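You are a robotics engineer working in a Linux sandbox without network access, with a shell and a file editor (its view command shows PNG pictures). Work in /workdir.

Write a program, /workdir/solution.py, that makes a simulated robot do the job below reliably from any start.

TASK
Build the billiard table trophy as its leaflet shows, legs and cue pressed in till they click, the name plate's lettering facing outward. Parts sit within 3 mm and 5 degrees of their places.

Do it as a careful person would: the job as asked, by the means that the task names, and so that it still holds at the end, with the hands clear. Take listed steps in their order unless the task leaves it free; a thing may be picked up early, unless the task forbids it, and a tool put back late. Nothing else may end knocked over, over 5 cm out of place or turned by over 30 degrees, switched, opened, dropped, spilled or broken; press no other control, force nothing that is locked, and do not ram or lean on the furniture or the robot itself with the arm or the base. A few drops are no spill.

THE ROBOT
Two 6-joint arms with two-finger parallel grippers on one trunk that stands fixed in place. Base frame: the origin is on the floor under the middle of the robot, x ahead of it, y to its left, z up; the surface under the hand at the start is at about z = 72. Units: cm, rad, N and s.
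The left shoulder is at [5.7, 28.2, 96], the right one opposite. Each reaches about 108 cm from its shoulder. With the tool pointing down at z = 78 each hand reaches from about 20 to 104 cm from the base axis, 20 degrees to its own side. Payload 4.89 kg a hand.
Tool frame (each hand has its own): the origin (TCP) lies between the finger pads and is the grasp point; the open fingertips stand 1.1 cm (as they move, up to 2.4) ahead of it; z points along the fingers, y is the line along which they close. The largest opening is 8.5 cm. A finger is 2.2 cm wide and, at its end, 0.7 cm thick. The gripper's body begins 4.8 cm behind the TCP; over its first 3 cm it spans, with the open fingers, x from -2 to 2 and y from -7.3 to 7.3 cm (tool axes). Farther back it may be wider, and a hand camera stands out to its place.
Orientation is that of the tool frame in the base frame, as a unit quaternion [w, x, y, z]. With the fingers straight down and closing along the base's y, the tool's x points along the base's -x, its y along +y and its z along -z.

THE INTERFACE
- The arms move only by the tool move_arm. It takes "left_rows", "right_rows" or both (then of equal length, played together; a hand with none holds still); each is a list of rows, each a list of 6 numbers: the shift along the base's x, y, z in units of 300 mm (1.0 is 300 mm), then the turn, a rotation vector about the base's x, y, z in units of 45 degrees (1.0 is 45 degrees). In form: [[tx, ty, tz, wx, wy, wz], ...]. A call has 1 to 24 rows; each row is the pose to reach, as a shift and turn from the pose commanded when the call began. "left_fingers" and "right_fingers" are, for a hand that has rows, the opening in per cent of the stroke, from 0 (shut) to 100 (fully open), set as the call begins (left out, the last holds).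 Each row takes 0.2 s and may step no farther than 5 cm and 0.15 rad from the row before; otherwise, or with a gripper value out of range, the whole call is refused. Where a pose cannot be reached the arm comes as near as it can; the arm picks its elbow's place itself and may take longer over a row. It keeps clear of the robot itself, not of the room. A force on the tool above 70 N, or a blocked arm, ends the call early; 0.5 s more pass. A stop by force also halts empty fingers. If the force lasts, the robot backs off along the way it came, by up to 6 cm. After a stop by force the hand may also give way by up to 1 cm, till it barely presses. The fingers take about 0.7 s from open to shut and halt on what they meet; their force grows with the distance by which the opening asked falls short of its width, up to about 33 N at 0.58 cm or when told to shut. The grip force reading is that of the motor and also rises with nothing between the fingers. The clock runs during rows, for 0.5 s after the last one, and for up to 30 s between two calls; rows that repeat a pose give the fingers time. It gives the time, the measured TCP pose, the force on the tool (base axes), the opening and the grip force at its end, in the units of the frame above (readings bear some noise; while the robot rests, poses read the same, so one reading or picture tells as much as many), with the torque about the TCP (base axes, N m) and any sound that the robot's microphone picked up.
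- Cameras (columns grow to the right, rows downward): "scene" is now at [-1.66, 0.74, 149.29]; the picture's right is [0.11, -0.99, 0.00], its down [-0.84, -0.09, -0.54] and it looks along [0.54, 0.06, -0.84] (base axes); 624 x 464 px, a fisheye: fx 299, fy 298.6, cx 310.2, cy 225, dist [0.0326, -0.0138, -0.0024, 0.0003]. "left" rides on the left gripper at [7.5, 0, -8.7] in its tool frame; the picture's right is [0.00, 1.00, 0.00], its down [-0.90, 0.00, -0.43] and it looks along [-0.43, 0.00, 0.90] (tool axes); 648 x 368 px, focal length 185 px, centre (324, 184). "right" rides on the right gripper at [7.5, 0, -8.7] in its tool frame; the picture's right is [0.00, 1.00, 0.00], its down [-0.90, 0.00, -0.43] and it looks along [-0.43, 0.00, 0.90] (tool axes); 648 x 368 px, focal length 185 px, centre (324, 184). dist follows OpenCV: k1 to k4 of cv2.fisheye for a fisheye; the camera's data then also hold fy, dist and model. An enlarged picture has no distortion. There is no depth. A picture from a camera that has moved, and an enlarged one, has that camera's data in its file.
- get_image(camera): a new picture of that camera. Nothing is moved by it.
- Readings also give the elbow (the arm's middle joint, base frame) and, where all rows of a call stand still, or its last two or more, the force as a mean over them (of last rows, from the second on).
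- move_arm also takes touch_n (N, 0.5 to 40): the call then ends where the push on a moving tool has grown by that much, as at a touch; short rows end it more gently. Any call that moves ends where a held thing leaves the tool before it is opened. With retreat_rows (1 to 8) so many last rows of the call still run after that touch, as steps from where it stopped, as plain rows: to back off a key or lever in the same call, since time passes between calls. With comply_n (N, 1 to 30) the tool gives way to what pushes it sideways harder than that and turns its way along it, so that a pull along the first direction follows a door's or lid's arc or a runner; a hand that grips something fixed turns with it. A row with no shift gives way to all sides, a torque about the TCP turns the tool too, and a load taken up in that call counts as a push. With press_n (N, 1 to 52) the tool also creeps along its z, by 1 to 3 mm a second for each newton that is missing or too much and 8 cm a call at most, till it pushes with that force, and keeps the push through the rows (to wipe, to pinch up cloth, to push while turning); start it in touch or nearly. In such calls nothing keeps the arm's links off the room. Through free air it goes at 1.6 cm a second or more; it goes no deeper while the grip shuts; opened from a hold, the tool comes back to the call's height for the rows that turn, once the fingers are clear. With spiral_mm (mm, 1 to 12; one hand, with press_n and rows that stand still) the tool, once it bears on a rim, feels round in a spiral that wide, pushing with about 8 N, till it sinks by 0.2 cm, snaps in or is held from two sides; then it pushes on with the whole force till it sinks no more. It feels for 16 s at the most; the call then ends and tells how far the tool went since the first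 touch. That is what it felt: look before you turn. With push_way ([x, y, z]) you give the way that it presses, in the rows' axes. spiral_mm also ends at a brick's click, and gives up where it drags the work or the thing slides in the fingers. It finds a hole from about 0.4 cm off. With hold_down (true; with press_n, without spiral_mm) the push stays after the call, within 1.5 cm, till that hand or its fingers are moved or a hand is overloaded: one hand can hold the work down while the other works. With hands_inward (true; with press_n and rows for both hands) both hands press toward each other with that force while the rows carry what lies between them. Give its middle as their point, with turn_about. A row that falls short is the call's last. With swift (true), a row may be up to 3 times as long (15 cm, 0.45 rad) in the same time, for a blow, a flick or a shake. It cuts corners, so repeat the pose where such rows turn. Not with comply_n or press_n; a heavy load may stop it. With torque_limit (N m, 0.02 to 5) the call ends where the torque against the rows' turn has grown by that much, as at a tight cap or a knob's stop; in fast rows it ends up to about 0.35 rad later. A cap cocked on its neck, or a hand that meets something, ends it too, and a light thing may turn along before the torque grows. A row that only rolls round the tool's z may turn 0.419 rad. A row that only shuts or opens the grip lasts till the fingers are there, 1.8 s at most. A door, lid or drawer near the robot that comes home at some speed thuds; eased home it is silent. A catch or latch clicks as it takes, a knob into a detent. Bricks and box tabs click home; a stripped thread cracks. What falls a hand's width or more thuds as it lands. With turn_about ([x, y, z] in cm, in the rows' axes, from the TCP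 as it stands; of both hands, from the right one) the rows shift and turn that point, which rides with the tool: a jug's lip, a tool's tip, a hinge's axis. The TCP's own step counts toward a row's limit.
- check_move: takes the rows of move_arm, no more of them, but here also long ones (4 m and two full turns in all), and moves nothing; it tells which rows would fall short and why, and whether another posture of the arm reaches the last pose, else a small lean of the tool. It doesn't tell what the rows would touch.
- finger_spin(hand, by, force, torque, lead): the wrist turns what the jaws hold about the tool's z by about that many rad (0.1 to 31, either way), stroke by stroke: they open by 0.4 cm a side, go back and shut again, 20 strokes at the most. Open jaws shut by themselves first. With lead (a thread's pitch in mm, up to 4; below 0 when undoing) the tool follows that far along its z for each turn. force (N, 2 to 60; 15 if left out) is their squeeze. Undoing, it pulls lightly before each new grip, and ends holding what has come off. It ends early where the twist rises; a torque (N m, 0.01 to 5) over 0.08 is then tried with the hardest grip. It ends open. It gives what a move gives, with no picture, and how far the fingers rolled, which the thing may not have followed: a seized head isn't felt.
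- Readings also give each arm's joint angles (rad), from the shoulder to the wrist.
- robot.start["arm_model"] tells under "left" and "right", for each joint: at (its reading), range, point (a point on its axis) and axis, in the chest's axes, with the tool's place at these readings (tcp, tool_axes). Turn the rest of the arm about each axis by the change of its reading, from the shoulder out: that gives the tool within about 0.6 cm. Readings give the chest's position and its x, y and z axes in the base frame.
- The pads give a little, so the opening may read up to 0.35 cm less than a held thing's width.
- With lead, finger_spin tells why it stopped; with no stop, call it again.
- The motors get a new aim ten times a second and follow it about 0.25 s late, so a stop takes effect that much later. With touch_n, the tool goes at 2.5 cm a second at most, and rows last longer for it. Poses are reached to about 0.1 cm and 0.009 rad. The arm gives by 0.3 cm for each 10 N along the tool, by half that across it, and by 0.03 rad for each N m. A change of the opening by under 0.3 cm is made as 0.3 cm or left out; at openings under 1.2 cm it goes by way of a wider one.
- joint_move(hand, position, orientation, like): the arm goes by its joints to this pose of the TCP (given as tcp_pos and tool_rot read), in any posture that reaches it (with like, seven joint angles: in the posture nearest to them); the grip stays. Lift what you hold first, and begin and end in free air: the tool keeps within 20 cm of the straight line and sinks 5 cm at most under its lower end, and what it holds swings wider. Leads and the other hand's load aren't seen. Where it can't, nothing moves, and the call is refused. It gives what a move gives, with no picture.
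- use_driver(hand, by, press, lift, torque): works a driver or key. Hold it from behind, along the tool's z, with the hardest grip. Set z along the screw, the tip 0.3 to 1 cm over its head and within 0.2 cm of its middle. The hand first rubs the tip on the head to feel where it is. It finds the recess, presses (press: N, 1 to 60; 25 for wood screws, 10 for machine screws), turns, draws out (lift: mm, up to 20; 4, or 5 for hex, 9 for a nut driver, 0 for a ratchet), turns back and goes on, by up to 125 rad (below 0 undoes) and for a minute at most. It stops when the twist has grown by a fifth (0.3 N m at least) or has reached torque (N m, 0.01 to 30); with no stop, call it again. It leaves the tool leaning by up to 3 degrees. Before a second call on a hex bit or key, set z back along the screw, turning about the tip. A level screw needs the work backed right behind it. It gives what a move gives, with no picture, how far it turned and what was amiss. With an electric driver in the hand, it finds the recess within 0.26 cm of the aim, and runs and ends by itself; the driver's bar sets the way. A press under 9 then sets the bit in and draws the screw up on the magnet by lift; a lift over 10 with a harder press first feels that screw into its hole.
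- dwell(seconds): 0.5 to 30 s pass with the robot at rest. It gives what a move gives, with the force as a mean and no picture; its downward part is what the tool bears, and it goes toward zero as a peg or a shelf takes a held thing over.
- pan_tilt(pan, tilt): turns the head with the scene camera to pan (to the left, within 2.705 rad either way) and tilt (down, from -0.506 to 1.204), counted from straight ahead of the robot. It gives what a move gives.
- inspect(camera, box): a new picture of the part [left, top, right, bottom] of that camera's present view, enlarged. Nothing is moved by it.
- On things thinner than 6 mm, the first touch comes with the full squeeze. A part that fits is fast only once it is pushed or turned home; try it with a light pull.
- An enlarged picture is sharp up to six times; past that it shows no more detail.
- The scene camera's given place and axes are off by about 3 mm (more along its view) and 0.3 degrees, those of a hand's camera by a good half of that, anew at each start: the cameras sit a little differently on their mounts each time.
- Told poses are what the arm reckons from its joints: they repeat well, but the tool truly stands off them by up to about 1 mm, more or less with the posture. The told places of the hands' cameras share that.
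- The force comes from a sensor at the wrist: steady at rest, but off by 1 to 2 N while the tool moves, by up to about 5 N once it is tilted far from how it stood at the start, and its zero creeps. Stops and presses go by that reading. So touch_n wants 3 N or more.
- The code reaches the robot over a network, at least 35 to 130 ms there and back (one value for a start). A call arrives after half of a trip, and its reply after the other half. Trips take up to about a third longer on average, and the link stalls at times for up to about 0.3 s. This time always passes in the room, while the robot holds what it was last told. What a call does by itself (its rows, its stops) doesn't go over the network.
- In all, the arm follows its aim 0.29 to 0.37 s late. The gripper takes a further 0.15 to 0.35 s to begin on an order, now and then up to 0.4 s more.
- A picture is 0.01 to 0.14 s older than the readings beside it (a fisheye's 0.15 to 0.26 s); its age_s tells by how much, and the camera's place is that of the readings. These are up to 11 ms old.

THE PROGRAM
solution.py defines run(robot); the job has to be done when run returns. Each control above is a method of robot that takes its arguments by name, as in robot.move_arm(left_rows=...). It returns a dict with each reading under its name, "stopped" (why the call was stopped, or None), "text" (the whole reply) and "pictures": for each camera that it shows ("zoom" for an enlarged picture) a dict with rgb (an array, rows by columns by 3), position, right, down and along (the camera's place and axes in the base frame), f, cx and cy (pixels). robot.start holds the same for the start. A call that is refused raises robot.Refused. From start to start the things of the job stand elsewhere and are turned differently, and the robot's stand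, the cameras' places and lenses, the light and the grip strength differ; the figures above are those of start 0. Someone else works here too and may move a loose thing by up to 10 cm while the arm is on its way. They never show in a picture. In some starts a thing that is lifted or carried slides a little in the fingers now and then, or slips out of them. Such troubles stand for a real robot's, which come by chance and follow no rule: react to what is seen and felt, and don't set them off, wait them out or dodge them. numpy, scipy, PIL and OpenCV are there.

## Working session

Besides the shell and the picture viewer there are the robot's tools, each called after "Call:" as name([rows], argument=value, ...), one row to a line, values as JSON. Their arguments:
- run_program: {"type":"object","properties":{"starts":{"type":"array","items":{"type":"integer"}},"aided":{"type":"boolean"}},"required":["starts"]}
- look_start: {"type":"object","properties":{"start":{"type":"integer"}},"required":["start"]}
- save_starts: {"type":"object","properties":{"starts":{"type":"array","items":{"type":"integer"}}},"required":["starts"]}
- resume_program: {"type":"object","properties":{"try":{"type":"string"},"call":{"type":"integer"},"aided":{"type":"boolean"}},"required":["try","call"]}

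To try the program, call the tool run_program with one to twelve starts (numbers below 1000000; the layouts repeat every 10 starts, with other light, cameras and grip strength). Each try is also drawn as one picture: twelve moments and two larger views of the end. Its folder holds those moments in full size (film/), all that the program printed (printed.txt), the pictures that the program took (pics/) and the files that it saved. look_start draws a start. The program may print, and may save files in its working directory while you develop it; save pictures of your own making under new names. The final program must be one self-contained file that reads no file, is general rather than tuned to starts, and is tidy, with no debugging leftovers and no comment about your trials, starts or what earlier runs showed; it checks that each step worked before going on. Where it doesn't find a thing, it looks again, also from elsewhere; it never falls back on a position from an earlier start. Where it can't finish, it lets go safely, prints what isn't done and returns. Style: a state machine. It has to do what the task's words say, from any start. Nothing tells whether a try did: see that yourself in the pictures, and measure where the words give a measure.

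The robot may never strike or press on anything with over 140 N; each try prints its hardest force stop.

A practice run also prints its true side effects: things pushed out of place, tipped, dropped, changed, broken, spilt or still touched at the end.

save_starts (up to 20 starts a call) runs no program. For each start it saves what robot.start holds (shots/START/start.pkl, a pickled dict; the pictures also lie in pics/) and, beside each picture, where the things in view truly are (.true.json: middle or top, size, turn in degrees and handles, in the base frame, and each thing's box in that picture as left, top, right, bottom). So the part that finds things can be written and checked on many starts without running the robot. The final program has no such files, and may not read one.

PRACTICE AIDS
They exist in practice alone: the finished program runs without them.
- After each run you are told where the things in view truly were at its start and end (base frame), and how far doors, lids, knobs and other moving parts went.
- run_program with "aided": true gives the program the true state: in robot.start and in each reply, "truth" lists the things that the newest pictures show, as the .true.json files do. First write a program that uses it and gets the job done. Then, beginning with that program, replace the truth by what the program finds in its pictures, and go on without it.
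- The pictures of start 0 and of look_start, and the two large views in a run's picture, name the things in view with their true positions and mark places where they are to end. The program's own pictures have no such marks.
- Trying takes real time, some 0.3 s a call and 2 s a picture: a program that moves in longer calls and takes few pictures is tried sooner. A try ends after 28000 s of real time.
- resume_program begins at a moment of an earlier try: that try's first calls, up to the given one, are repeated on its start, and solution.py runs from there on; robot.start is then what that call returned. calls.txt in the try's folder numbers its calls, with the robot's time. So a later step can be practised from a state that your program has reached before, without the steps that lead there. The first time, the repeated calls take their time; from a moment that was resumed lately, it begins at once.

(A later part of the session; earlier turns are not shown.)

```bash
cd /workdir; grep -v '^.\{10\}==' runs/010_start0/log.txt | cut -c1-175 | sed -n '1,135p'
```

```text
 11  11.1   doubt nut (60.46 59.24 72.00 | 0.0 -0.0 -0.0) 0.49
 11  11.1   doubt nut (80.55 35.73 73.79 | -0.0 0.0 0.1) 0.48
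 11  11.1   doubt yellow bead (60.41 59.21 72.00 | 0.0 0.0 -0.0) 0.42
 11  11.1   doubt nut (48.30 31.35 72.00 | -0.0 0.0 0.1) 0.41
 11  11.1   doubt yellow bead (60.43 59.23 72.00 | 0.0 0.0 0.0) 0.40
 11  11.1   doubt nut (60.55 60.15 72.00 | -0.0 -0.0 0.1) 0.39
 11  11.1   doubt nut (48.63 18.75 72.00 | -0.0 0.0 -0.1) 0.31
 11  11.1   doubt nut (56.36 18.36 72.00 | -0.0 -0.0 -0.0) 0.30
 11  11.1   doubt nut (95.97 39.69 72.00 | 0.0 -0.0 0.1) 0.30
 11  11.1   doubt nut (95.96 39.64 72.00 | 0.0 0.0 -0.0) 0.30
 11  11.1   doubt nut (85.95 47.40 72.00 | 0.0 -0.0 -0.0) 0.28
 11  11.1   doubt red bead (86.58 47.98 72.00 | -0.0 -0.0 0.0) 0.25
 11  11.1   doubt white bead (77.42 27.44 73.80 | -0.0 -0.0 0.0) 0.25
 11  11.1   doubt white bead (82.71 35.74 73.80 | -0.0 -0.0 0.1) 0.23
 11  11.1   doubt yellow bead (95.75 39.93 72.00 | -0.0 0.0 0.0) 0.23
 11  11.1   doubt white bead (82.76 35.73 73.80 | -0.0 0.0 -0.0) 0.23
 11  11.1   doubt nut (63.12 43.28 72.00 | -0.0 -0.0 0.1) 0.23
 11  11.1   doubt nut (76.09 29.55 73.79 | 0.0 -0.0 0.1) 0.22
 11  11.1   doubt white bead (76.00 29.04 73.79 | -0.0 -0.0 0.0) 0.22
 11  11.1   doubt nut (112.35 -25.36 72.01 | -0.0 -0.0 -0.0) 0.22
 11  11.1   doubt nut (113.61 62.08 72.00 | -0.0 0.0 -0.0) 0.21
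 11  11.1   doubt yellow bead (78.89 34.63 73.80 | 0.0 -0.0 -0.0) 0.21
 11  11.1   doubt yellow bead (95.83 40.42 72.00 | 0.0 0.0 0.1) 0.21
 11  11.1   doubt yellow bead (78.89 34.63 73.80 | -0.0 -0.0 -0.1) 0.21
 11  11.1   doubt yellow bead (95.45 42.48 72.00 | -0.0 0.0 0.0) 0.20
 11  11.1   doubt yellow bead (78.93 30.38 73.79 | -0.0 0.0 0.0) 0.20
 11  11.1   doubt nut (72.53 -25.24 72.00 | -0.0 0.0 -0.0) 0.20
 11  11.1   doubt yellow bead (63.15 42.88 72.00 | -0.0 0.0 0.0) 0.20
 11  11.1   doubt nut (113.50 60.05 71.99 | 0.0 0.0 0.0) 0.20
 11  11.1   doubt nut (112.40 -25.27 71.99 | -0.0 0.0 -0.0) 0.19
 11  11.1   doubt nut (74.25 -25.26 72.00 | 0.0 0.0 -0.0) 0.19
 11  11.1   doubt nut (79.58 30.20 73.79 | 0.0 0.0 0.0) 0.19
 11  11.1   doubt yellow bead (48.05 31.76 72.00 | 0.0 0.0 0.0) 0.19
 11  11.1   doubt nut (71.45 -25.34 72.00 | -0.0 -0.0 -0.0) 0.19
 11  11.1   doubt white bead (76.07 29.46 73.80 | -0.0 -0.0 -0.0) 0.18
 11  11.1   doubt yellow bead (48.18 19.13 72.00 | 0.0 -0.0 -0.0) 0.18
 11  11.1   doubt nut (79.53 33.23 73.79 | 0.0 0.0 -0.0) 0.18
 11  11.1   doubt white bead (34.37 49.78 72.00 | -0.0 -0.0 -0.0) 0.18
 11  11.1   doubt yellow bead (78.82 32.74 73.80 | -0.0 -0.0 -0.0) 0.17
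 11  11.1   doubt yellow bead (71.59 -24.73 71.99 | -0.0 0.0 -0.1) 0.17
 11  11.1   doubt red bead (87.21 48.26 72.00 | 0.0 0.0 -0.1) 0.17
 11  11.1   doubt yellow bead (78.60 30.23 73.81 | -0.0 -0.0 0.0) 0.17
 11  11.1   doubt nut (79.53 35.30 73.79 | 0.0 0.0 0.0) 0.17
 11  11.1   doubt white bead (98.51 56.74 72.00 | -0.0 0.0 0.0) 0.17
 11  11.1   doubt yellow bead (71.58 -24.70 72.00 | 0.0 0.0 -0.0) 0.17
 11  11.1   doubt nut (79.51 31.25 73.79 | 0.0 0.0 0.1) 0.16
 11  11.1   doubt white bead (76.79 27.18 73.80 | 0.0 -0.0 0.1) 0.16
 11  11.1   doubt yellow bead (113.79 59.58 72.00 | -0.0 -0.0 -0.0) 0.15
 11  11.1   doubt nut (84.46 -25.29 72.00 | -0.0 -0.0 -0.0) 0.15
 11  11.1   doubt white bead (97.63 57.02 72.00 | -0.0 0.0 -0.0) 0.14
 11  11.1   doubt yellow bead (113.70 61.62 72.00 | -0.0 0.0 -0.0) 0.14
 11  11.1   doubt nut (82.67 -25.25 72.00 | 0.0 0.0 -0.0) 0.14
 11  11.1   doubt yellow bead (81.42 -24.95 72.00 | 0.0 -0.0 0.0) 0.14
 11  11.1   doubt nut (86.21 -25.18 72.00 | -0.0 -0.0 -0.1) 0.13
 11  11.1   doubt white bead (76.09 32.77 73.79 | 0.0 -0.0 -0.0) 0.13
 11  11.1   doubt nut (106.81 -25.51 72.00 | -0.0 0.0 -0.0) 0.13
 11  11.1   doubt white bead (76.07 33.86 73.79 | -0.0 0.0 0.0) 0.11
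 11  11.1   doubt white bead (60.69 38.94 73.80 | -0.0 0.0 -0.0) 0.11
 11  11.1   doubt yellow bead (82.67 -24.79 72.00 | -0.0 -0.0 -0.1) 0.10
 11  11.1    plh(69 11 73)84 hor(73 34 73)86 let(101 10 85)45 let(100 76 85)35 scd(85 57 80)38 bar(75 54 73)94 abs(70 76 82)38 ene(85 -0 72)91 mie(85 10 72)85 ene(85 19 72)83 
 19  58.2   drifts [ 0.01 -0.01  0.   -0.01 -0.    0.    0.   -0.    0.    0.    0.01 -0.01] cost 20.11
 19  58.2   camera left (0.16 -0.02 -0.01 | 0.0 -0.1 -0.2) (69.41 10.66 72.00 | 0.0 0.1 -89.1) [0.99 0.99 0.94 0.99]
 29  80.8   drifts [-0.01 -0.01  0.01  0.03 -0.    0.   -0.02  0.01 -0.01  0.   -0.   -0.  ] cost 24.26
 29  80.8   camera right (-0.13 0.19 0.01 | -0.0 0.0 0.1) (69.58 10.63 72.02 | 0.1 0.1 -89.1) [0.99 0.99 0.89 1.  ]
 29  80.8   pick left leg (48.39 30.48 74.72 | 180.0 -45.0 62.1) cost 0.55 
 34  93.3   near leg (50.69 35.18 73.11 | 0.0 89.0 -118.0) merit 0.74 seen 1.00 moved [-0.15  0.09  0.04]
 34  93.3   pick (48.24 30.57 74.76 | 180.0 -45.0 62.0) cost 0.55 open 3.17
 40 103.1   down (0.05 0.01 -0.02 | -0.2 -0.1 0.2)
 41 104.5   width 2.29 2.27 32.90 [1.2, -1.2, 1.8]
 43 106.4   held 0 [0.78 0.79 0.79] (-0.04 -0.07 -0.02 | -0.6 -0.0 0.6)
 43 106.4   place (73.72 17.79 78.61 | -178.9 44.0 166.7) drop 0 cost 0.43
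 46 113.9   held 0 [0.76 0.77 0.67] (0.11 0.09 -0.03 | 0.1 -0.0 -0.1)
 47 113.9   work q 0.96 moved (-0.07 -0.19 -0.04 | 0.0 -0.0 -0.1)
 49 117.2   aligned [-0.01 -0.04  1.72]
 50 119.9   insert 4.00 left 0.16 [ 0.   -0.02  0.16] [-1.7, -0.3, -0.8]
 51 119.9   held 0 [0.65 0.66 0.66] (0.03 -0.03 0.01 | 0.0 0.1 -0.0)
 52 119.9   work q 0.95 moved (0.04 0.01 -0.00 | 0.0 0.0 0.0)
 52 119.9   gauged [-0.04 -0.02  0.13]
 57 126.6   work q 0.99 moved (-0.04 0.02 -0.00 | -0.0 -0.0 -0.0)
 57 126.6   placed (0.01 -0.03 0.14 | -0.4 0.2 -0.0) merit 0.80 [-0.03 -0.01  0.14]
 62 136.7     push 81.18 0.00 0.97
 63 138.6     push 81.16 9.80 0.97
 64 140.6     HEARD snap
 64 140.6     push 81.05 18.00 0.97
 69 145.4   work q 0.99 moved (0.02 -0.03 -0.00 | -0.1 0.0 0.0)
 69 145.4   placed (0.00 -0.06 0.06 | -0.3 0.0 -0.0) merit 0.71 [-0.06 -0.    0.06]
 69 145.4   pick left leg (48.54 17.52 74.73 | 180.0 -45.0 73.7) cost 0.58 
 72 151.1   near leg (49.87 22.60 73.10 | -0.0 89.0 -106.3) merit 0.72 seen 1.00 moved [-0.14  0.07  0.01]
 72 151.1   near white ball (56.23 18.37 73.08 | 0.0 0.0 -0.1) merit 0.85 seen 1.00 moved [-0.24  0.01  0.13]
 72 151.1   pick (48.41 17.59 74.74 | 180.0 -45.0 73.8) cost 0.58 open 3.17
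 76 158.6   down (-0.01 -0.03 0.06 | -0.2 -0.1 0.3)
 77 159.9   width 2.29 2.27 32.90 [1.4, -0.9, 1.6]
 79 161.9   held 0 [0.83 0.83 0.83] (0.02 -0.07 0.03 | -0.4 0.1 0.4)
 79 161.9   place (73.86 4.60 78.62 | -179.3 44.0 166.3) drop 0 cost 0.43
 82 169.1   held 2 [0.21 0.35 0.73] (-0.55 0.03 0.69 | 1.0 -13.2 -0.8)
 83 169.1   work q 0.96 moved (0.03 0.04 0.05 | -0.0 -0.0 -0.0)
 84 171.4   aligned [-0.03  0.02  1.66]
 85 171.4   held 0 [0.74 0.74 0.74] (-0.01 0.02 0.03 | 0.1 -0.0 -0.1)
 86 171.4   work q 0.96 moved (-0.01 -0.01 -0.02 | -0.0 0.0 0.1)
 87 173.4   aligned [-0.    0.02  1.67]
 88 176.2   insert 4.00 left 0.14 [-0.01 -0.02  0.14] [-1.6, -0.5, 0.4]
 89 176.2   held 0 [0.63 0.63 0.63] (-0.03 0.01 -0.03 | -0.0 0.4 0.0)
 90 176.2   work q 0.96 moved (-0.01 0.02 0.04 | -0.0 -0.0 -0.1)
 90 176.2   gauged [-0.04 -0.01  0.13]
 95 182.4   work q 0.97 moved (0.01 -0.00 -0.02 | 0.0 0.1 0.1)
 95 182.4   placed (-0.04 -0.08 0.19 | -0.2 0.0 -0.0) merit 0.89 [-0.08  0.04  0.19]
 99 191.6     push 81.19 0.00 0.61
100 193.1     STOP stopped in row 2 (left hand): the held thing left the tool; the commanded pose is now the measured one
105 197.8   work q 0.96 moved (-0.01 -0.01 -0.02 | -0.1 -0.0 -0.0)
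105 197.8   placed (-0.01 -0.07 0.19 | -0.2 0.1 -0.0) merit 0.68 [-0.07  0.01  0.19]
108 205.1     push 81.17 0.00 0.88
109 207.1     push 81.15 8.10 0.88
110 209.1     push 81.14 17.70 0.88
111 211.1     HEARD snap
111 211.1     push 81.05 25.60 0.88
116 216.1   work q 0.97 moved (-0.01 0.02 -0.00 | 0.0 -0.0 -0.0)
116 216.1   placed (-0.03 -0.05 0.07 | -0.2 0.1 -0.0) merit 0.68 [-0.05  0.03  0.07]
116 216.1   pick left leg (95.83 38.71 75.14 | 171.0 -30.0 84.1) cost 4.11 
116 216.1   route 3 top 102.08 lack 0.06 (95.03 38.86 81.08 | 171.0 -30.0 84.1)
120 224.8   near leg (96.70 43.88 73.04 | -0.2 89.3 -96.4) merit 0.81 seen 1.00 moved [-0.    0.14 -0.04]
120 224.8   pick (95.81 38.85 75.09 | 171.0 -30.0 83.8) cost 4.12 open 3.17
126 234.8   down (0.04 0.04 0.06 | 0.2 0.0 -0.2)
127 236.3   width 2.31 2.27 33.00 [1.0, -0.7, 1.5]
129 238.3   held 0 [0.8  0.79 0.8 ] (0.09 -0.06 -0.02 | -0.7 0.3 1.2)
129 238.3   place (64.50 17.80 78.54 | -177.3 59.5 168.2) drop 0 cost 0.75
132 246.2   held 1 [0.16 0.2  0.2 ] (0.13 -0.12 0.46 | 1.2 0.3 -1.9)
133 246.2   work q 0.91 moved (0.05 -0.07 -0.00 | 0.1 0.0 -0.0)
137 251.9   aligned [ 0.05 -0.06  1.65]
138 251.9   held 2 [0.19 0.25 0.37] (-0.39 0.11 0.48 | 1.5 5.7 -4.7)
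139 251.9   work q 0.93 moved (0.01 0.01 -0.03 | -0.0 0.0 -0.0)
143 257.6   aligned [ 0.02 -0.03  1.65]
144 257.6   held 0 [0.31 0.28 0.28] (0.04 0.01 -0.01 | -0.1 -0.0 0.2)
145 257.6   work q 0.90 moved (-0.01 -0.01 -0.00 | -0.0 0.0 0.0)
146 259.7   aligned [-0.01 -0.02  1.73]
147 261.7   insert 4.00 left 0.95 [-0.01 -0.06  0.95] [-2.2, -1.1, 0.1]
```

```bash
cd /workdir; grep -v '^.\{10\}==\|doubt\|work q' runs/010_start0/log.txt | cut -c1-150 | awk '$1>=147' | head -64; python3 dbg.py 010 129:leg 132:leg 138:leg 148:leg
```

```text
147 261.7   insert 4.00 left 0.95 [-0.01 -0.06  0.95] [-2.2, -1.1, 0.1]
148 263.3   insert 9.00 left 0.91 [ 0.03 -0.02  0.91] [-2.0, -1.6, -0.7]
149 263.3   held 0 [0.35 0.34 0.27] (-0.01 -0.01 -0.05 | -0.0 0.1 0.3)
150 263.3   gauged [-0.02  0.01  0.91]
152 265.5   held 0 [0.26 0.28 0.25] (0.00 -0.02 0.02 | 0.3 0.3 -0.4)
157 271.1   aligned [-0.   -0.01  1.76]
158 273.2   insert 4.00 left 0.86 [-0.01  0.09  0.86] [-2.4, -1.5, -0.6]
159 274.6   insert 9.00 left 0.83 [0.01 0.07 0.83] [-1.8, -1.7, -0.5]
160 274.6   held 1 [0.29 0.36 0.38] (0.10 0.01 -0.16 | 0.1 0.8 0.1)
161 274.6   gauged [-0.23  0.13  0.78]
163 277.0   held 0 [0.28 0.28 0.28] (0.01 0.01 -0.01 | 0.3 0.3 -0.5)
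167 281.5   aligned [-0.14  0.05  1.66]
168 283.8   insert 4.00 left 0.70 [-0.14  0.03  0.7 ] [-2.0, -1.8, -0.6]
169 285.3   insert 9.00 left 0.59 [-0.17  0.03  0.59] [-2.1, -1.6, -0.9]
170 285.3   held 0 [0.32 0.33 0.32] (-0.07 -0.00 0.02 | 0.3 0.4 -0.2)
171 285.3   gauged [-0.17  0.    0.65]
173 287.7   held 0 [0.26 0.23 0.24] (-0.00 -0.00 -0.07 | 0.2 0.1 -0.3)
178 293.4   aligned [ 0.16 -0.07  1.72]
179 296.6     STOP stopped in row 10 (left hand): the arm was blocked (forearm on something outside); the commanded pose is now t
179 296.6   insert 4.00 left 1.91 [ 0.17 -0.01  1.91] [-2.1, -1.2, -1.6]
180 300.1     STOP stopped in row 10 (left hand): the arm was blocked (forearm on something outside); the commanded pose is now t
180 300.1   insert 9.00 left 1.85 [0.21 0.01 1.85] [-1.8, -1.0, -1.8]
181 300.1   held 0 [0.27 0.27 0.23] (0.03 0.01 -0.00 | -0.1 0.2 0.3)
182 300.1   gauged [0.18 0.05 1.81]
184 301.7   held 0 [0.25 0.23 0.21] (-0.04 0.01 0.02 | -0.1 0.2 0.5)
186 303.9   aligned [-0.31  0.1   1.68]
187 306.8     STOP stopped in row 8 (left hand): the arm was blocked (forearm on something outside); the commanded pose is now th
187 306.8   insert 4.00 left 2.23 [-0.19  0.26  2.23] [-2.3, -1.1, -1.1]
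188 310.2     STOP stopped in row 10 (left hand): the arm was blocked (forearm on something outside); the commanded pose is now t
188 310.2   insert 9.00 left 2.36 [-0.13  0.18  2.36] [-1.8, -1.1, -1.4]
189 310.2   held 0 [0.22 0.22 0.25] (0.01 0.01 0.02 | 0.0 0.8 0.7)
190 310.2   gauged [-0.17  0.25  2.36]
192 312.0   held 1 [0.22 0.24 0.23] (-0.19 0.03 0.20 | -0.4 0.3 1.1)
195 315.2   aligned [ 0.29 -0.07  1.73]
196 315.2   held 1 [0.21 0.25 0.26] (-0.24 -0.00 0.29 | -0.3 -0.1 0.8)
201 320.7   aligned [ 0.26 -0.11  1.69]
202 320.7   held 0 [0.25 0.25 0.25] (-0.03 -0.03 0.00 | 0.3 0.0 -0.5)
207 326.3   aligned [ 0.2  -0.02  1.7 ]
208 328.7     STOP stopped in row 5 (left hand): the arm was blocked (forearm on something outside); the commanded pose is now th
208 328.7   insert 4.00 left 2.57 [0.33 0.04 2.57] [-2.5, -1.2, -1.4]
209 331.9     STOP stopped in row 9 (left hand): the arm was blocked (forearm on something outside); the commanded pose is now th
209 331.9   insert 9.00 left 2.84 [0.35 0.06 2.84] [-2.2, -1.5, -1.8]
210 331.9   held 0 [0.22 0.22 0.22] (0.00 0.03 0.01 | -0.3 -0.0 0.6)
211 331.9   gauged [0.39 0.12 2.82]
213 333.9   held 1 [0.23 0.25 0.26] (0.17 -0.02 -0.21 | 0.1 0.0 -0.0)
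218 339.5   aligned [0.02 0.11 1.7 ]
219 342.0     STOP stopped in row 5 (left hand): the arm was blocked (forearm on something outside); the commanded pose is now th
219 342.0   insert 4.00 left 2.72 [0.11 0.16 2.72] [-1.8, -1.2, -1.8]
220 345.4     STOP stopped in row 10 (left hand): the arm was blocked (forearm on something outside); the commanded pose is now t
220 345.4   insert 9.00 left 2.86 [0.16 0.2  2.86] [-2.5, -1.4, -1.7]
221 345.4   held 2 [0.22 0.23 0.27] (-1.10 0.00 1.43 | 0.3 -3.8 -0.7)
222 345.4   gauged [ 2.08 -0.36  3.52]
223 348.8     STOP stopped in row 7 (left hand): the arm was blocked (forearm on something outside); the commanded pose is now th
224 348.8   held 0 [0.2  0.19 0.23] (-0.03 -0.01 0.04 | 0.5 -0.1 -1.1)
226 352.0   aligned [ 0.02 -0.18  1.64]
227 353.8   insert 4.00 left 1.13 [ 0.04 -0.15  1.13] [-1.6, -1.1, -0.8]
228 355.5   insert 9.00 left 0.77 [-0.02 -0.11  0.77] [-4.3, -1.0, 0.7]
229 355.5   held 2 [0.14 0.14 0.3 ] (0.90 0.02 -1.40 | -0.8 4.0 1.2)
230 355.5   gauged [-1.86  0.52  0.35]
235 361.8   placed (-0.05 0.06 0.16 | 1.1 0.7 -0.0) merit 0.07 [0.06 0.05 0.17]
235 361.8 !! not in its place
245 365.2   found leg (66.27 17.55 75.69 | -0.0 89.1 166.5) 0.70
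245 365.2   pick left leg (61.19 18.77 77.33 | 180.0 45.0 166.5) cost 0.62 
248 370.3   near leg (66.19 17.52 75.73 | -0.0 89.0 166.5) merit 0.69 seen 1.00 moved [-0.08 -0.03  0.05]Traceback (most recent call last):
  File "/workdir/dbg.py", line 45, in <module>
    rec=[x for x in R if x['call']==int(call) and str(x['kind']).startswith(kind)][-1]
        ~~~~~~~~~~~~~~~~~~~~~~~~~~~~~~~~~~~~~~~~~~~~~~~~~~~~~~~~~~~~~~~~~~~~~~~~~~^^^^
IndexError: list index out of range
```

View /tmp/m.png

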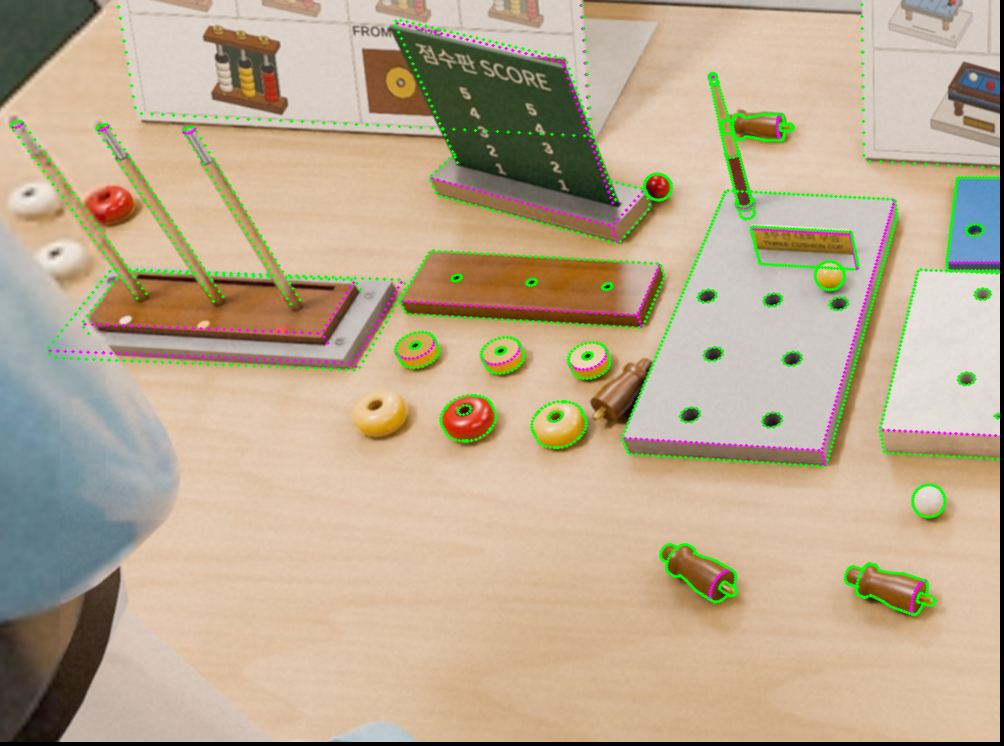

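```bash
cd /workdir; python3 dbg.py 010 129:leg 132:leg 138:leg 149:leg; ls runs/010_start0/film
```

```text
00_0s.png
01_58s.png
02_87s.png
03_112s.png
04_145s.png
05_187s.png
06_236s.png
07_292s.png
08_370s.png
09_458s.png
10_566s.png
11_676s.png
```

View /tmp/m.png

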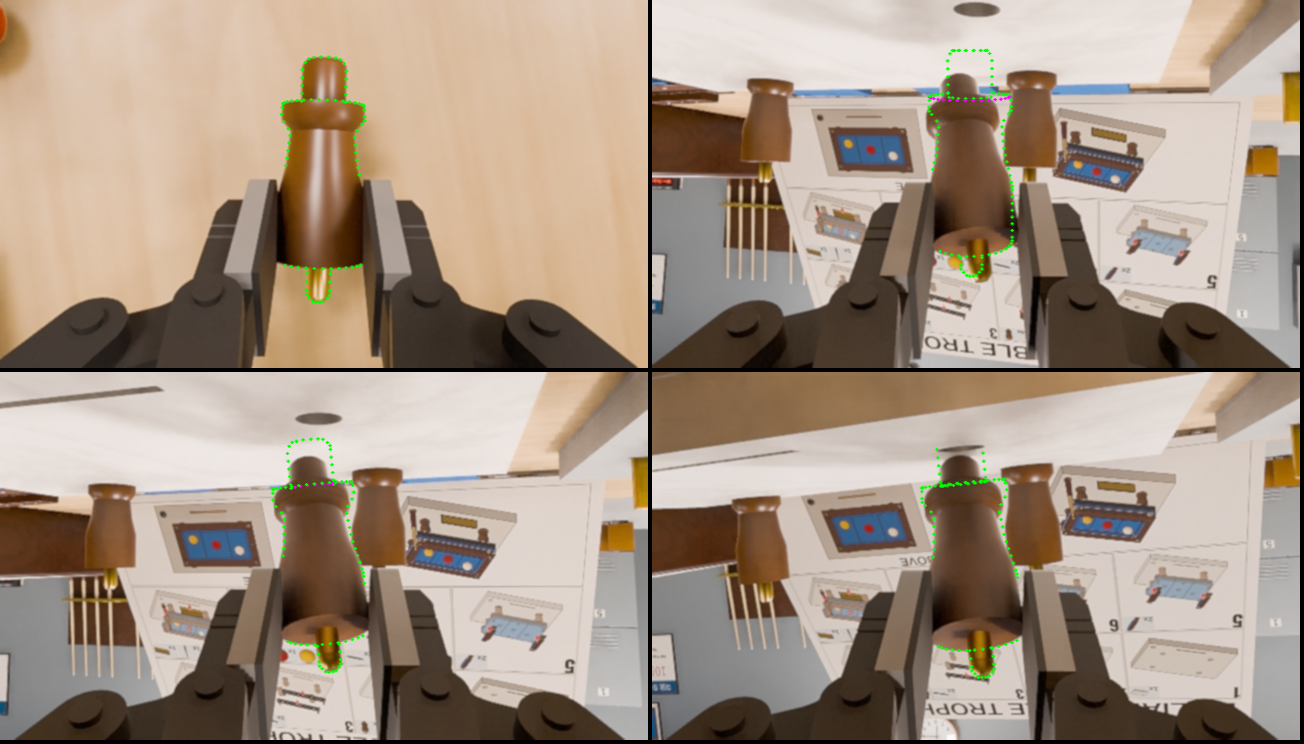

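View /workdir/runs/010_start0/film.png

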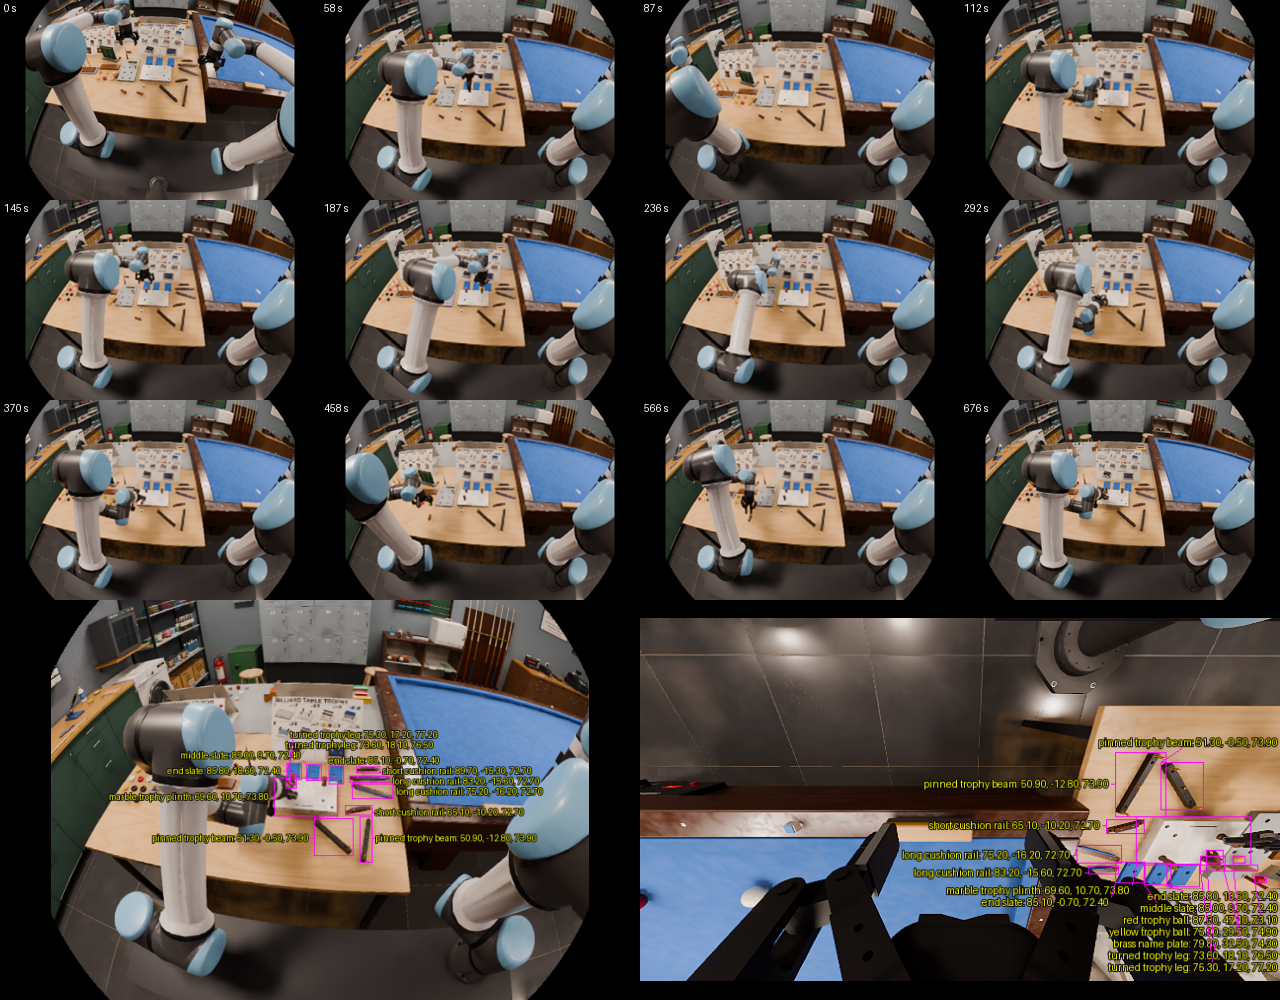

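```bash
cd /workdir; grep -v '^.\{10\}==\|doubt\|work q\|aligned\|push' runs/010_start0/log.txt | cut -c1-140 | awk '$1>=249' | grep 'held\|!!\|STOP\|HEARD\|place\|found\|width' | head -44
```

```text
255 381.5   width 2.29 2.27 32.60 [-2.0, -0.5, -0.8]
257 383.5   held 0 [0.66 0.66 0.66] (0.01 0.01 0.04 | -0.6 -0.3 -0.5)
257 383.5   place (67.98 16.73 78.17 | -179.4 -43.2 165.3) drop 0 cost 0.50
259 388.4   held 0 [0.77 0.77 0.69] (-0.03 0.01 0.08 | 0.0 0.2 0.0)
267 396.9   held 0 [0.77 0.76 0.74] (-0.01 -0.01 0.01 | 0.2 1.3 0.1)
270 398.7   held 0 [0.74 0.74 0.74] (-0.00 0.01 0.01 | 0.0 0.0 0.0)
278 407.7   held 0 [0.84 0.84 0.81] (0.01 -0.02 -0.02 | -0.1 1.0 -0.2)
284 414.6   placed (-0.19 0.21 -0.03 | -1.2 0.1 -0.3) merit 0.08 [ 0.32  0.21 -0.03]
284 414.6 !! not in its place
301 436.3   width 2.31 2.27 32.90 [-1.9, 0.1, -0.5]
303 438.3   held 0 [0.85 0.85 0.85] (0.07 -0.04 0.01 | 1.0 -0.0 -1.2)
303 438.3   place (48.99 41.07 75.04 | 180.0 -37.8 178.5) drop 0 cost 0.34
306 447.9   held 0 [0.88 0.88 0.88] (0.10 0.08 0.07 | -0.1 -0.1 0.1)
307 449.7     STOP stopped in row 5 (left hand): the held thing left the tool; the commanded pose is now the measured one
311 454.3     STOP stopped in row 3 (left hand): the force on the tool passed its limit at 75 N (the readings are from after the 
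312 455.4     STOP stopped in row 2 (left hand): the held thing left the tool; the commanded pose is now the measured one
312 455.4 !! slipped out of the fingers
322 457.9   found leg (44.66 41.27 73.10 | -0.2 89.0 7.4) 0.83
333 481.5   width 2.29 2.27 32.60 [0.0, 0.5, 0.8]
335 483.4   held 0 [0.84 0.84 0.84] (-0.07 0.06 0.00 | 0.0 -0.5 -0.0)
335 483.4   place (48.80 41.00 74.73 | -180.0 -45.3 179.9) drop 0 cost 0.47
337 485.0   held 0 [0.85 0.86 0.68] (0.03 -0.02 0.00 | 0.1 -0.2 -0.1)
351 513.1   width 2.29 2.27 33.00 [0.5, 0.8, 1.3]
353 515.0   held 0 [0.81 0.82 0.68] (-0.04 0.05 0.01 | 0.1 -0.3 -0.1)
353 515.0   place (48.82 41.01 74.72 | -180.0 -45.0 179.9) drop 0 cost 0.46
355 516.4   held 0 [0.86 0.86 0.86] (0.03 -0.00 -0.03 | 0.0 -0.0 -0.0)
375 551.6   width 2.29 2.27 32.80 [0.4, 0.6, 0.9]
377 553.5   held 0 [0.85 0.85 0.86] (-0.03 0.03 0.00 | 0.1 -0.4 -0.1)
377 553.5   place (48.83 41.04 74.75 | -180.0 -45.1 179.9) drop 0 cost 0.46
379 555.0   held 0 [0.85 0.84 0.65] (0.01 0.02 -0.00 | 0.2 -0.2 -0.2)
393 575.6   width 2.29 2.27 32.40 [0.0, 0.8, 1.0]
395 577.5   held 0 [0.87 0.87 0.87] (0.00 0.02 0.00 | 0.3 -0.0 -0.3)
395 577.5   place (65.41 17.32 77.19 | 178.9 44.9 164.8) drop 0 cost 0.68
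396 583.1     HEARD snap
397 583.1   held 1 [0.08 0.12 0.11] (0.83 0.07 -0.48 | 0.7 0.1 -0.7)
401 588.4     HEARD thud
404 590.7   held 1 [0.42 0.68 0.69] (0.41 -0.02 -0.31 | 0.2 -2.2 -0.3)
410 598.4   placed (-0.27 -0.22 0.34 | 0.4 2.5 -0.1) merit 0.10 [-0.35  0.3   0.44]
410 598.4 !! not in its place
420 601.1   found leg (55.99 14.54 73.09 | -0.0 89.0 112.9) 0.65
427 616.6   width 6.19 6.20 32.80 [-0.8, 1.1, 0.2]
429 618.5   held 0 [0.76 0.76 0.76] (0.00 0.09 0.01 | 0.2 0.0 0.5)
429 618.5   place (42.54 33.08 74.44 | 178.8 0.0 -179.5) drop 0 cost 0.02
431 622.5   held 0 [0.72 0.73 0.72] (0.05 -0.07 -0.03 | 0.1 -0.0 -0.2)
```

```bash
cd /workdir; awk '$1>=258 && $1<=312' runs/010_start0/log.txt | grep -v '^.\{10\}==\|doubt\|work q\|held\|near'| cut -c1-140 | head -30;  python3 dbg.py 010 259:leg 278:leg 284:leg 306:leg
```

```text
264 394.3   aligned [-0.2   0.01  1.36]
265 395.5   insert 4.00 left 1.36 [-0.06  0.01  1.36] [0.9, 0.0, 1.6]
266 396.9   insert 9.00 left 1.35 [-0.05  0.03  1.35] [1.2, 0.5, 1.4]
268 396.9   gauged [0.15 0.13 1.53]
275 405.0   aligned [-0.13  0.17  0.51]
276 406.2   insert 4.00 left 0.52 [-0.04  0.13  0.52] [3.7, 3.2, 1.4]
277 407.7   insert 9.00 left 0.50 [0.01 0.12 0.5 ] [2.7, 3.7, 3.4]
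279 407.7   gauged [-0.06  0.15  0.52]
284 414.6   placed (-0.19 0.21 -0.03 | -1.2 0.1 -0.3) merit 0.08 [ 0.32  0.21 -0.03]
284 414.6 !! not in its place
294 417.3   pick left leg (64.15 42.70 74.39 | 178.6 -45.0 -95.1) cost 4.47 ASIDE
297 425.3   pick (62.44 43.80 75.06 | 171.0 -38.0 -20.3) cost 6.09 open 3.17
300 434.9   down (-0.01 -0.07 -0.03 | -0.0 0.1 0.1)
301 436.3   width 2.31 2.27 32.90 [-1.9, 0.1, -0.5]
303 438.3   place (48.99 41.07 75.04 | 180.0 -37.8 178.5) drop 0 cost 0.34
310 453.2   aligned [0.12 0.04 1.76]
311 454.3     STOP stopped in row 3 (left hand): the force on the tool passed its limit at 75 N (the readings are from after the 
311 454.3   insert 4.00 left 1.81 [0.1  0.1  1.81] [-2.8, -0.4, 7.8]
312 455.4 !! slipped out of the fingers
```

View /tmp/m.png

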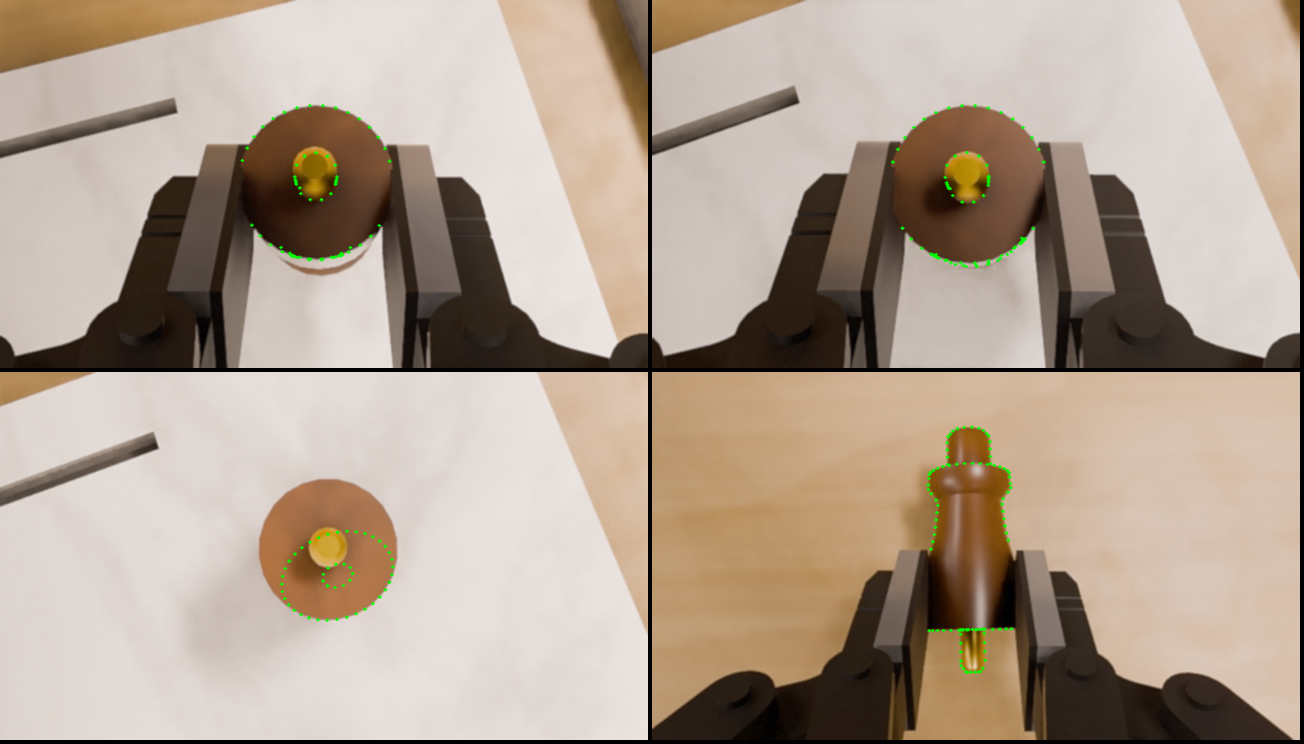

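```bash
cd /workdir; cat > solution.py <<'EOF'
def run(robot):
    print(robot.start['text'])
    r=robot.move_arm(left_rows=[[0,0,0.02,0,0,0]]*3); print(r['text'][:900])
    print(robot.check_move(left_rows=[[0,0,-0.05,0,0,0],[0,0,0.1,0,0,0]])['text'][:600])
EOF
```

```text
(no output)
```

Call:
resume_program(try="runs/010_start0", call=262)

```text
start 0: the program ran to its end; ended at 394 s after 2 calls; force stops 0; side effects: tr leg is still touched; pressed on work table with the arm or base; picture: runs/011_start0/film.png
truly, at the start (base frame, cm): marble trophy plinth middle [69.5, 10.7, 73.3], turned -89.0 degrees; pinned trophy beam middle [50.9, -12.8, 73.9], turned 172.0 degrees; end slate middle [85.8, 18.6, 72.4], turned -85.0 degrees; short cushion rail middle [89.7, -15.3, 72.7], turned -171.0 degrees; long cushion rail middle [83.2, -15.6, 72.7], turned -84.0 degrees; pinned trophy beam middle [51.3, -0.5, 73.9], turned 47.0 degrees; end slate middle [85.1, -0.7, 72.4], turned -91.0 degrees; short cushion rail middle [65.1, -10.2, 72.7], turned -162.0 degrees; long cushion rail middle [75.2, -16.2, 72.7], turned -108.0 degrees; middle slate middle [85.0, 9.7, 72.4], turned -90.0 degrees; white trophy ball middle [56.3, 18.4, 73.1], turned 32.0 degrees; red trophy ball middle [87.3, 47.1, 73.1], turned -170.0 degrees; yellow trophy ball middle [75.9, 29.5, 74.9], turned -114.0 degrees; brass name plate middle [79.8, 32.5, 74.3], turned -90.0 degrees; turned trophy leg middle [64.4, 42.7, 73.1], turned 62.0 degrees; turned trophy leg middle [49.3, 32.4, 73.1], turned 145.0 degrees
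truly, at the end (base frame, cm): marble trophy plinth middle [69.5, 10.7, 73.3], turned -89.0 degrees; pinned trophy beam middle [50.9, -12.8, 73.9], turned 172.0 degrees; end slate middle [85.8, 18.6, 72.4], turned -85.0 degrees; short cushion rail middle [89.7, -15.3, 72.7], turned -171.0 degrees; long cushion rail middle [83.2, -15.6, 72.7], turned -84.0 degrees; pinned trophy beam middle [51.3, -0.5, 73.9], turned 47.0 degrees; end slate middle [85.1, -0.7, 72.4], turned -91.0 degrees; short cushion rail middle [65.1, -10.2, 72.7], turned -162.0 degrees; long cushion rail middle [75.2, -16.2, 72.7], turned -108.0 degrees; middle slate middle [85.0, 9.7, 72.4], turned -90.0 degrees; white trophy ball middle [56.3, 18.4, 73.1], turned 32.0 degrees; yellow trophy ball middle [75.9, 29.5, 74.9], turned -114.0 degrees; brass name plate middle [79.8, 32.5, 74.3], turned -90.0 degrees; turned trophy leg middle [64.4, 42.7, 73.1], turned 62.0 degrees; turned trophy leg middle [75.2, 17.4, 76.5], turned 176.0 degrees; turned trophy leg middle [75.4, 4.2, 76.5], turned 165.0 degrees
time_s: 392.0
left_tcp_pos: [67.94, 16.72, 80.07]
left_tool_rot: [-0.358, 0.122, 0.925, 0.042]
left_ft_force: [1.2, -0.9, 7.6]
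left_torque: [-0.04, 0.08, 0.08]
left_gripper_width: 2.29
left_grasp_force: 33.0
left_joint angles: [0.199, 1.068, 0.0, 0.81, 1.138, 1.604, -0.052]
left_elbow: [42.39, 34.0, 116.51]
right_tcp_pos: [40.07, -62.04, 111.97]
right_tool_rot: [-0.003, -0.001, 1.0, 0.0]
right_ft_force: [-0.4, -0.2, -0.2]
right_torque: [0.02, -0.07, 0.0]
right_gripper_width: 8.53
right_grasp_force: 0.0
right_joint angles: [-0.874, -0.283, 0.0, 1.869, 1.583, 1.576, -0.876]
right_elbow: [-1.09, -32.42, 136.81]
left joints allow a turn about the tool's z of: [2.967, -2.967]
chest position: [-0.01, 0.0, 96.0]
chest axes: [[1.0, 0.0, 0.0001], [0.0, 1.0, 0.0001], [-0.0001, -0.0001, 1.0]]
head pan, tilt: [0.082, 0.82]
hardest press of base, trunk or arm so far: 98 N
stops so far: 9
time_s: 393.4
left_tcp_pos: [67.92, 16.72, 80.46]
left_tool_rot: [-0.358, 0.123, 0.925, 0.043]
left_ft_force: [0.7, 0.5, 0.6]
left_mean force: [0.8, 0.36, 0.79]
left_torque: [-0.05, 0.02, 0.1]
left_gripper_width: 2.29
left_grasp_force: 32.8
left_joint angles: [0.199, 1.063, 0.0, 0.81, 1.134, 1.606, -0.052]
left_elbow: [42.28, 34.02, 116.7]
right_tcp_pos: [40.08, -62.04, 111.97]
right_tool_rot: [-0.003, -0.001, 1.0, -0.001]
right_ft_force: [-0.2, -0.2, -0.1]
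right_mean force: [-0.27, -0.14, -0.21]
right_torque: [0.03, -0.05, 0.0]
right_gripper_width: 8.53
right_grasp_force: 0.1
right_joint angles: [-0.874, -0.283, 0.0, 1.869, 1.583, 1.576, -0.876]
right_elbow: [-1.09, -32.42, 136.81]
left joints allow a turn about the tool's z of: [2.967, -2.967]
chest position: [-0.0, 0.01, 96.0]
chest axes: [[1.0, 0.0, 0.0], [0.0, 1.0, 0.0], [0.0, 0.0, 1.0]]
head pan, tilt: [0.082, 0.82]
hardest press o
every row is in reach
```

```bash
cd /workdir; awk '$1>=228 && $1<=268' runs/010_start0/log.txt | grep -v '^.\{10\}==\|doubt'| cut -c1-140; sed -n 255,268p runs/010_start0/calls.txt | tr '\n' ';'; python3 dbg.py 010 248:leg 257:leg
```

```text
228 355.5   insert 9.00 left 0.77 [-0.02 -0.11  0.77] [-4.3, -1.0, 0.7]
229 355.5   held 2 [0.14 0.14 0.3 ] (0.90 0.02 -1.40 | -0.8 4.0 1.2)
230 355.5   work q 0.91 moved (-0.05 -0.06 0.00 | -0.1 -0.0 0.1)
230 355.5   gauged [-1.86  0.52  0.35]
235 361.8   work q 0.75 moved (-0.10 0.12 0.02 | 1.0 -0.0 -0.2)
235 361.8   placed (-0.05 0.06 0.16 | 1.1 0.7 -0.0) merit 0.07 [0.06 0.05 0.17]
235 361.8 !! not in its place
245 365.2   found leg (66.27 17.55 75.69 | -0.0 89.1 166.5) 0.70
245 365.2   pick left leg (61.19 18.77 77.33 | 180.0 45.0 166.5) cost 0.62 
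248 370.3   near leg (66.19 17.52 75.73 | -0.0 89.0 166.5) merit 0.69 seen 1.00 moved [-0.08 -0.03  0.05]
248 370.3   near white ball (56.24 18.41 73.09 | 0.0 0.0 1.0) merit 0.82 seen 1.00 moved [0.02 0.04 0.01]
248 370.3   pick (61.12 18.74 77.38 | -180.0 45.0 166.5) cost 0.62 open 3.17
254 380.2   down (0.04 0.00 -0.05 | 0.1 0.2 -0.3)
255 381.5   width 2.29 2.27 32.60 [-2.0, -0.5, -0.8]
257 383.5   held 0 [0.66 0.66 0.66] (0.01 0.01 0.04 | -0.6 -0.3 -0.5)
257 383.5   place (67.98 16.73 78.17 | -179.4 -43.2 165.3) drop 0 cost 0.50
257 383.5   route 3 top 82.85 lack 0.36 (67.98 16.73 80.87 | -179.4 -43.2 165.3)
259 388.4   held 0 [0.77 0.77 0.69] (-0.03 0.01 0.08 | 0.0 0.2 0.0)
260 388.4   work q 0.40 moved (-0.31 -0.79 0.11 | -0.2 0.1 -0.1)
264 394.3   aligned [-0.2   0.01  1.36]
265 395.5   insert 4.00 left 1.36 [-0.06  0.01  1.36] [0.9, 0.0, 1.6]
266 396.9   insert 9.00 left 1.35 [-0.05  0.03  1.35] [1.2, 0.5, 1.4]
267 396.9   held 0 [0.77 0.76 0.74] (-0.01 -0.01 0.01 | 0.2 1.3 0.1)
268 396.9   work q 0.40 moved (-0.36 -0.83 -0.00 | -0.1 0.1 -0.1)
268 396.9   gauged [0.15 0.13 1.53]
255 381.5 s move_arm;256 383.5 s move_arm;257 383.6 s inspect;258 388.4 s move_arm;259 388.5 s inspect;260 388.7 s inspect;261 390.8 s move_arm;262 392.0 s move_arm;263 393.2 s move_arm;264 394.3 s move_arm;265 395.5 s move_arm;266 396.9 s move_arm;267 397.0 s inspect;268 397.2 s inspect;
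```

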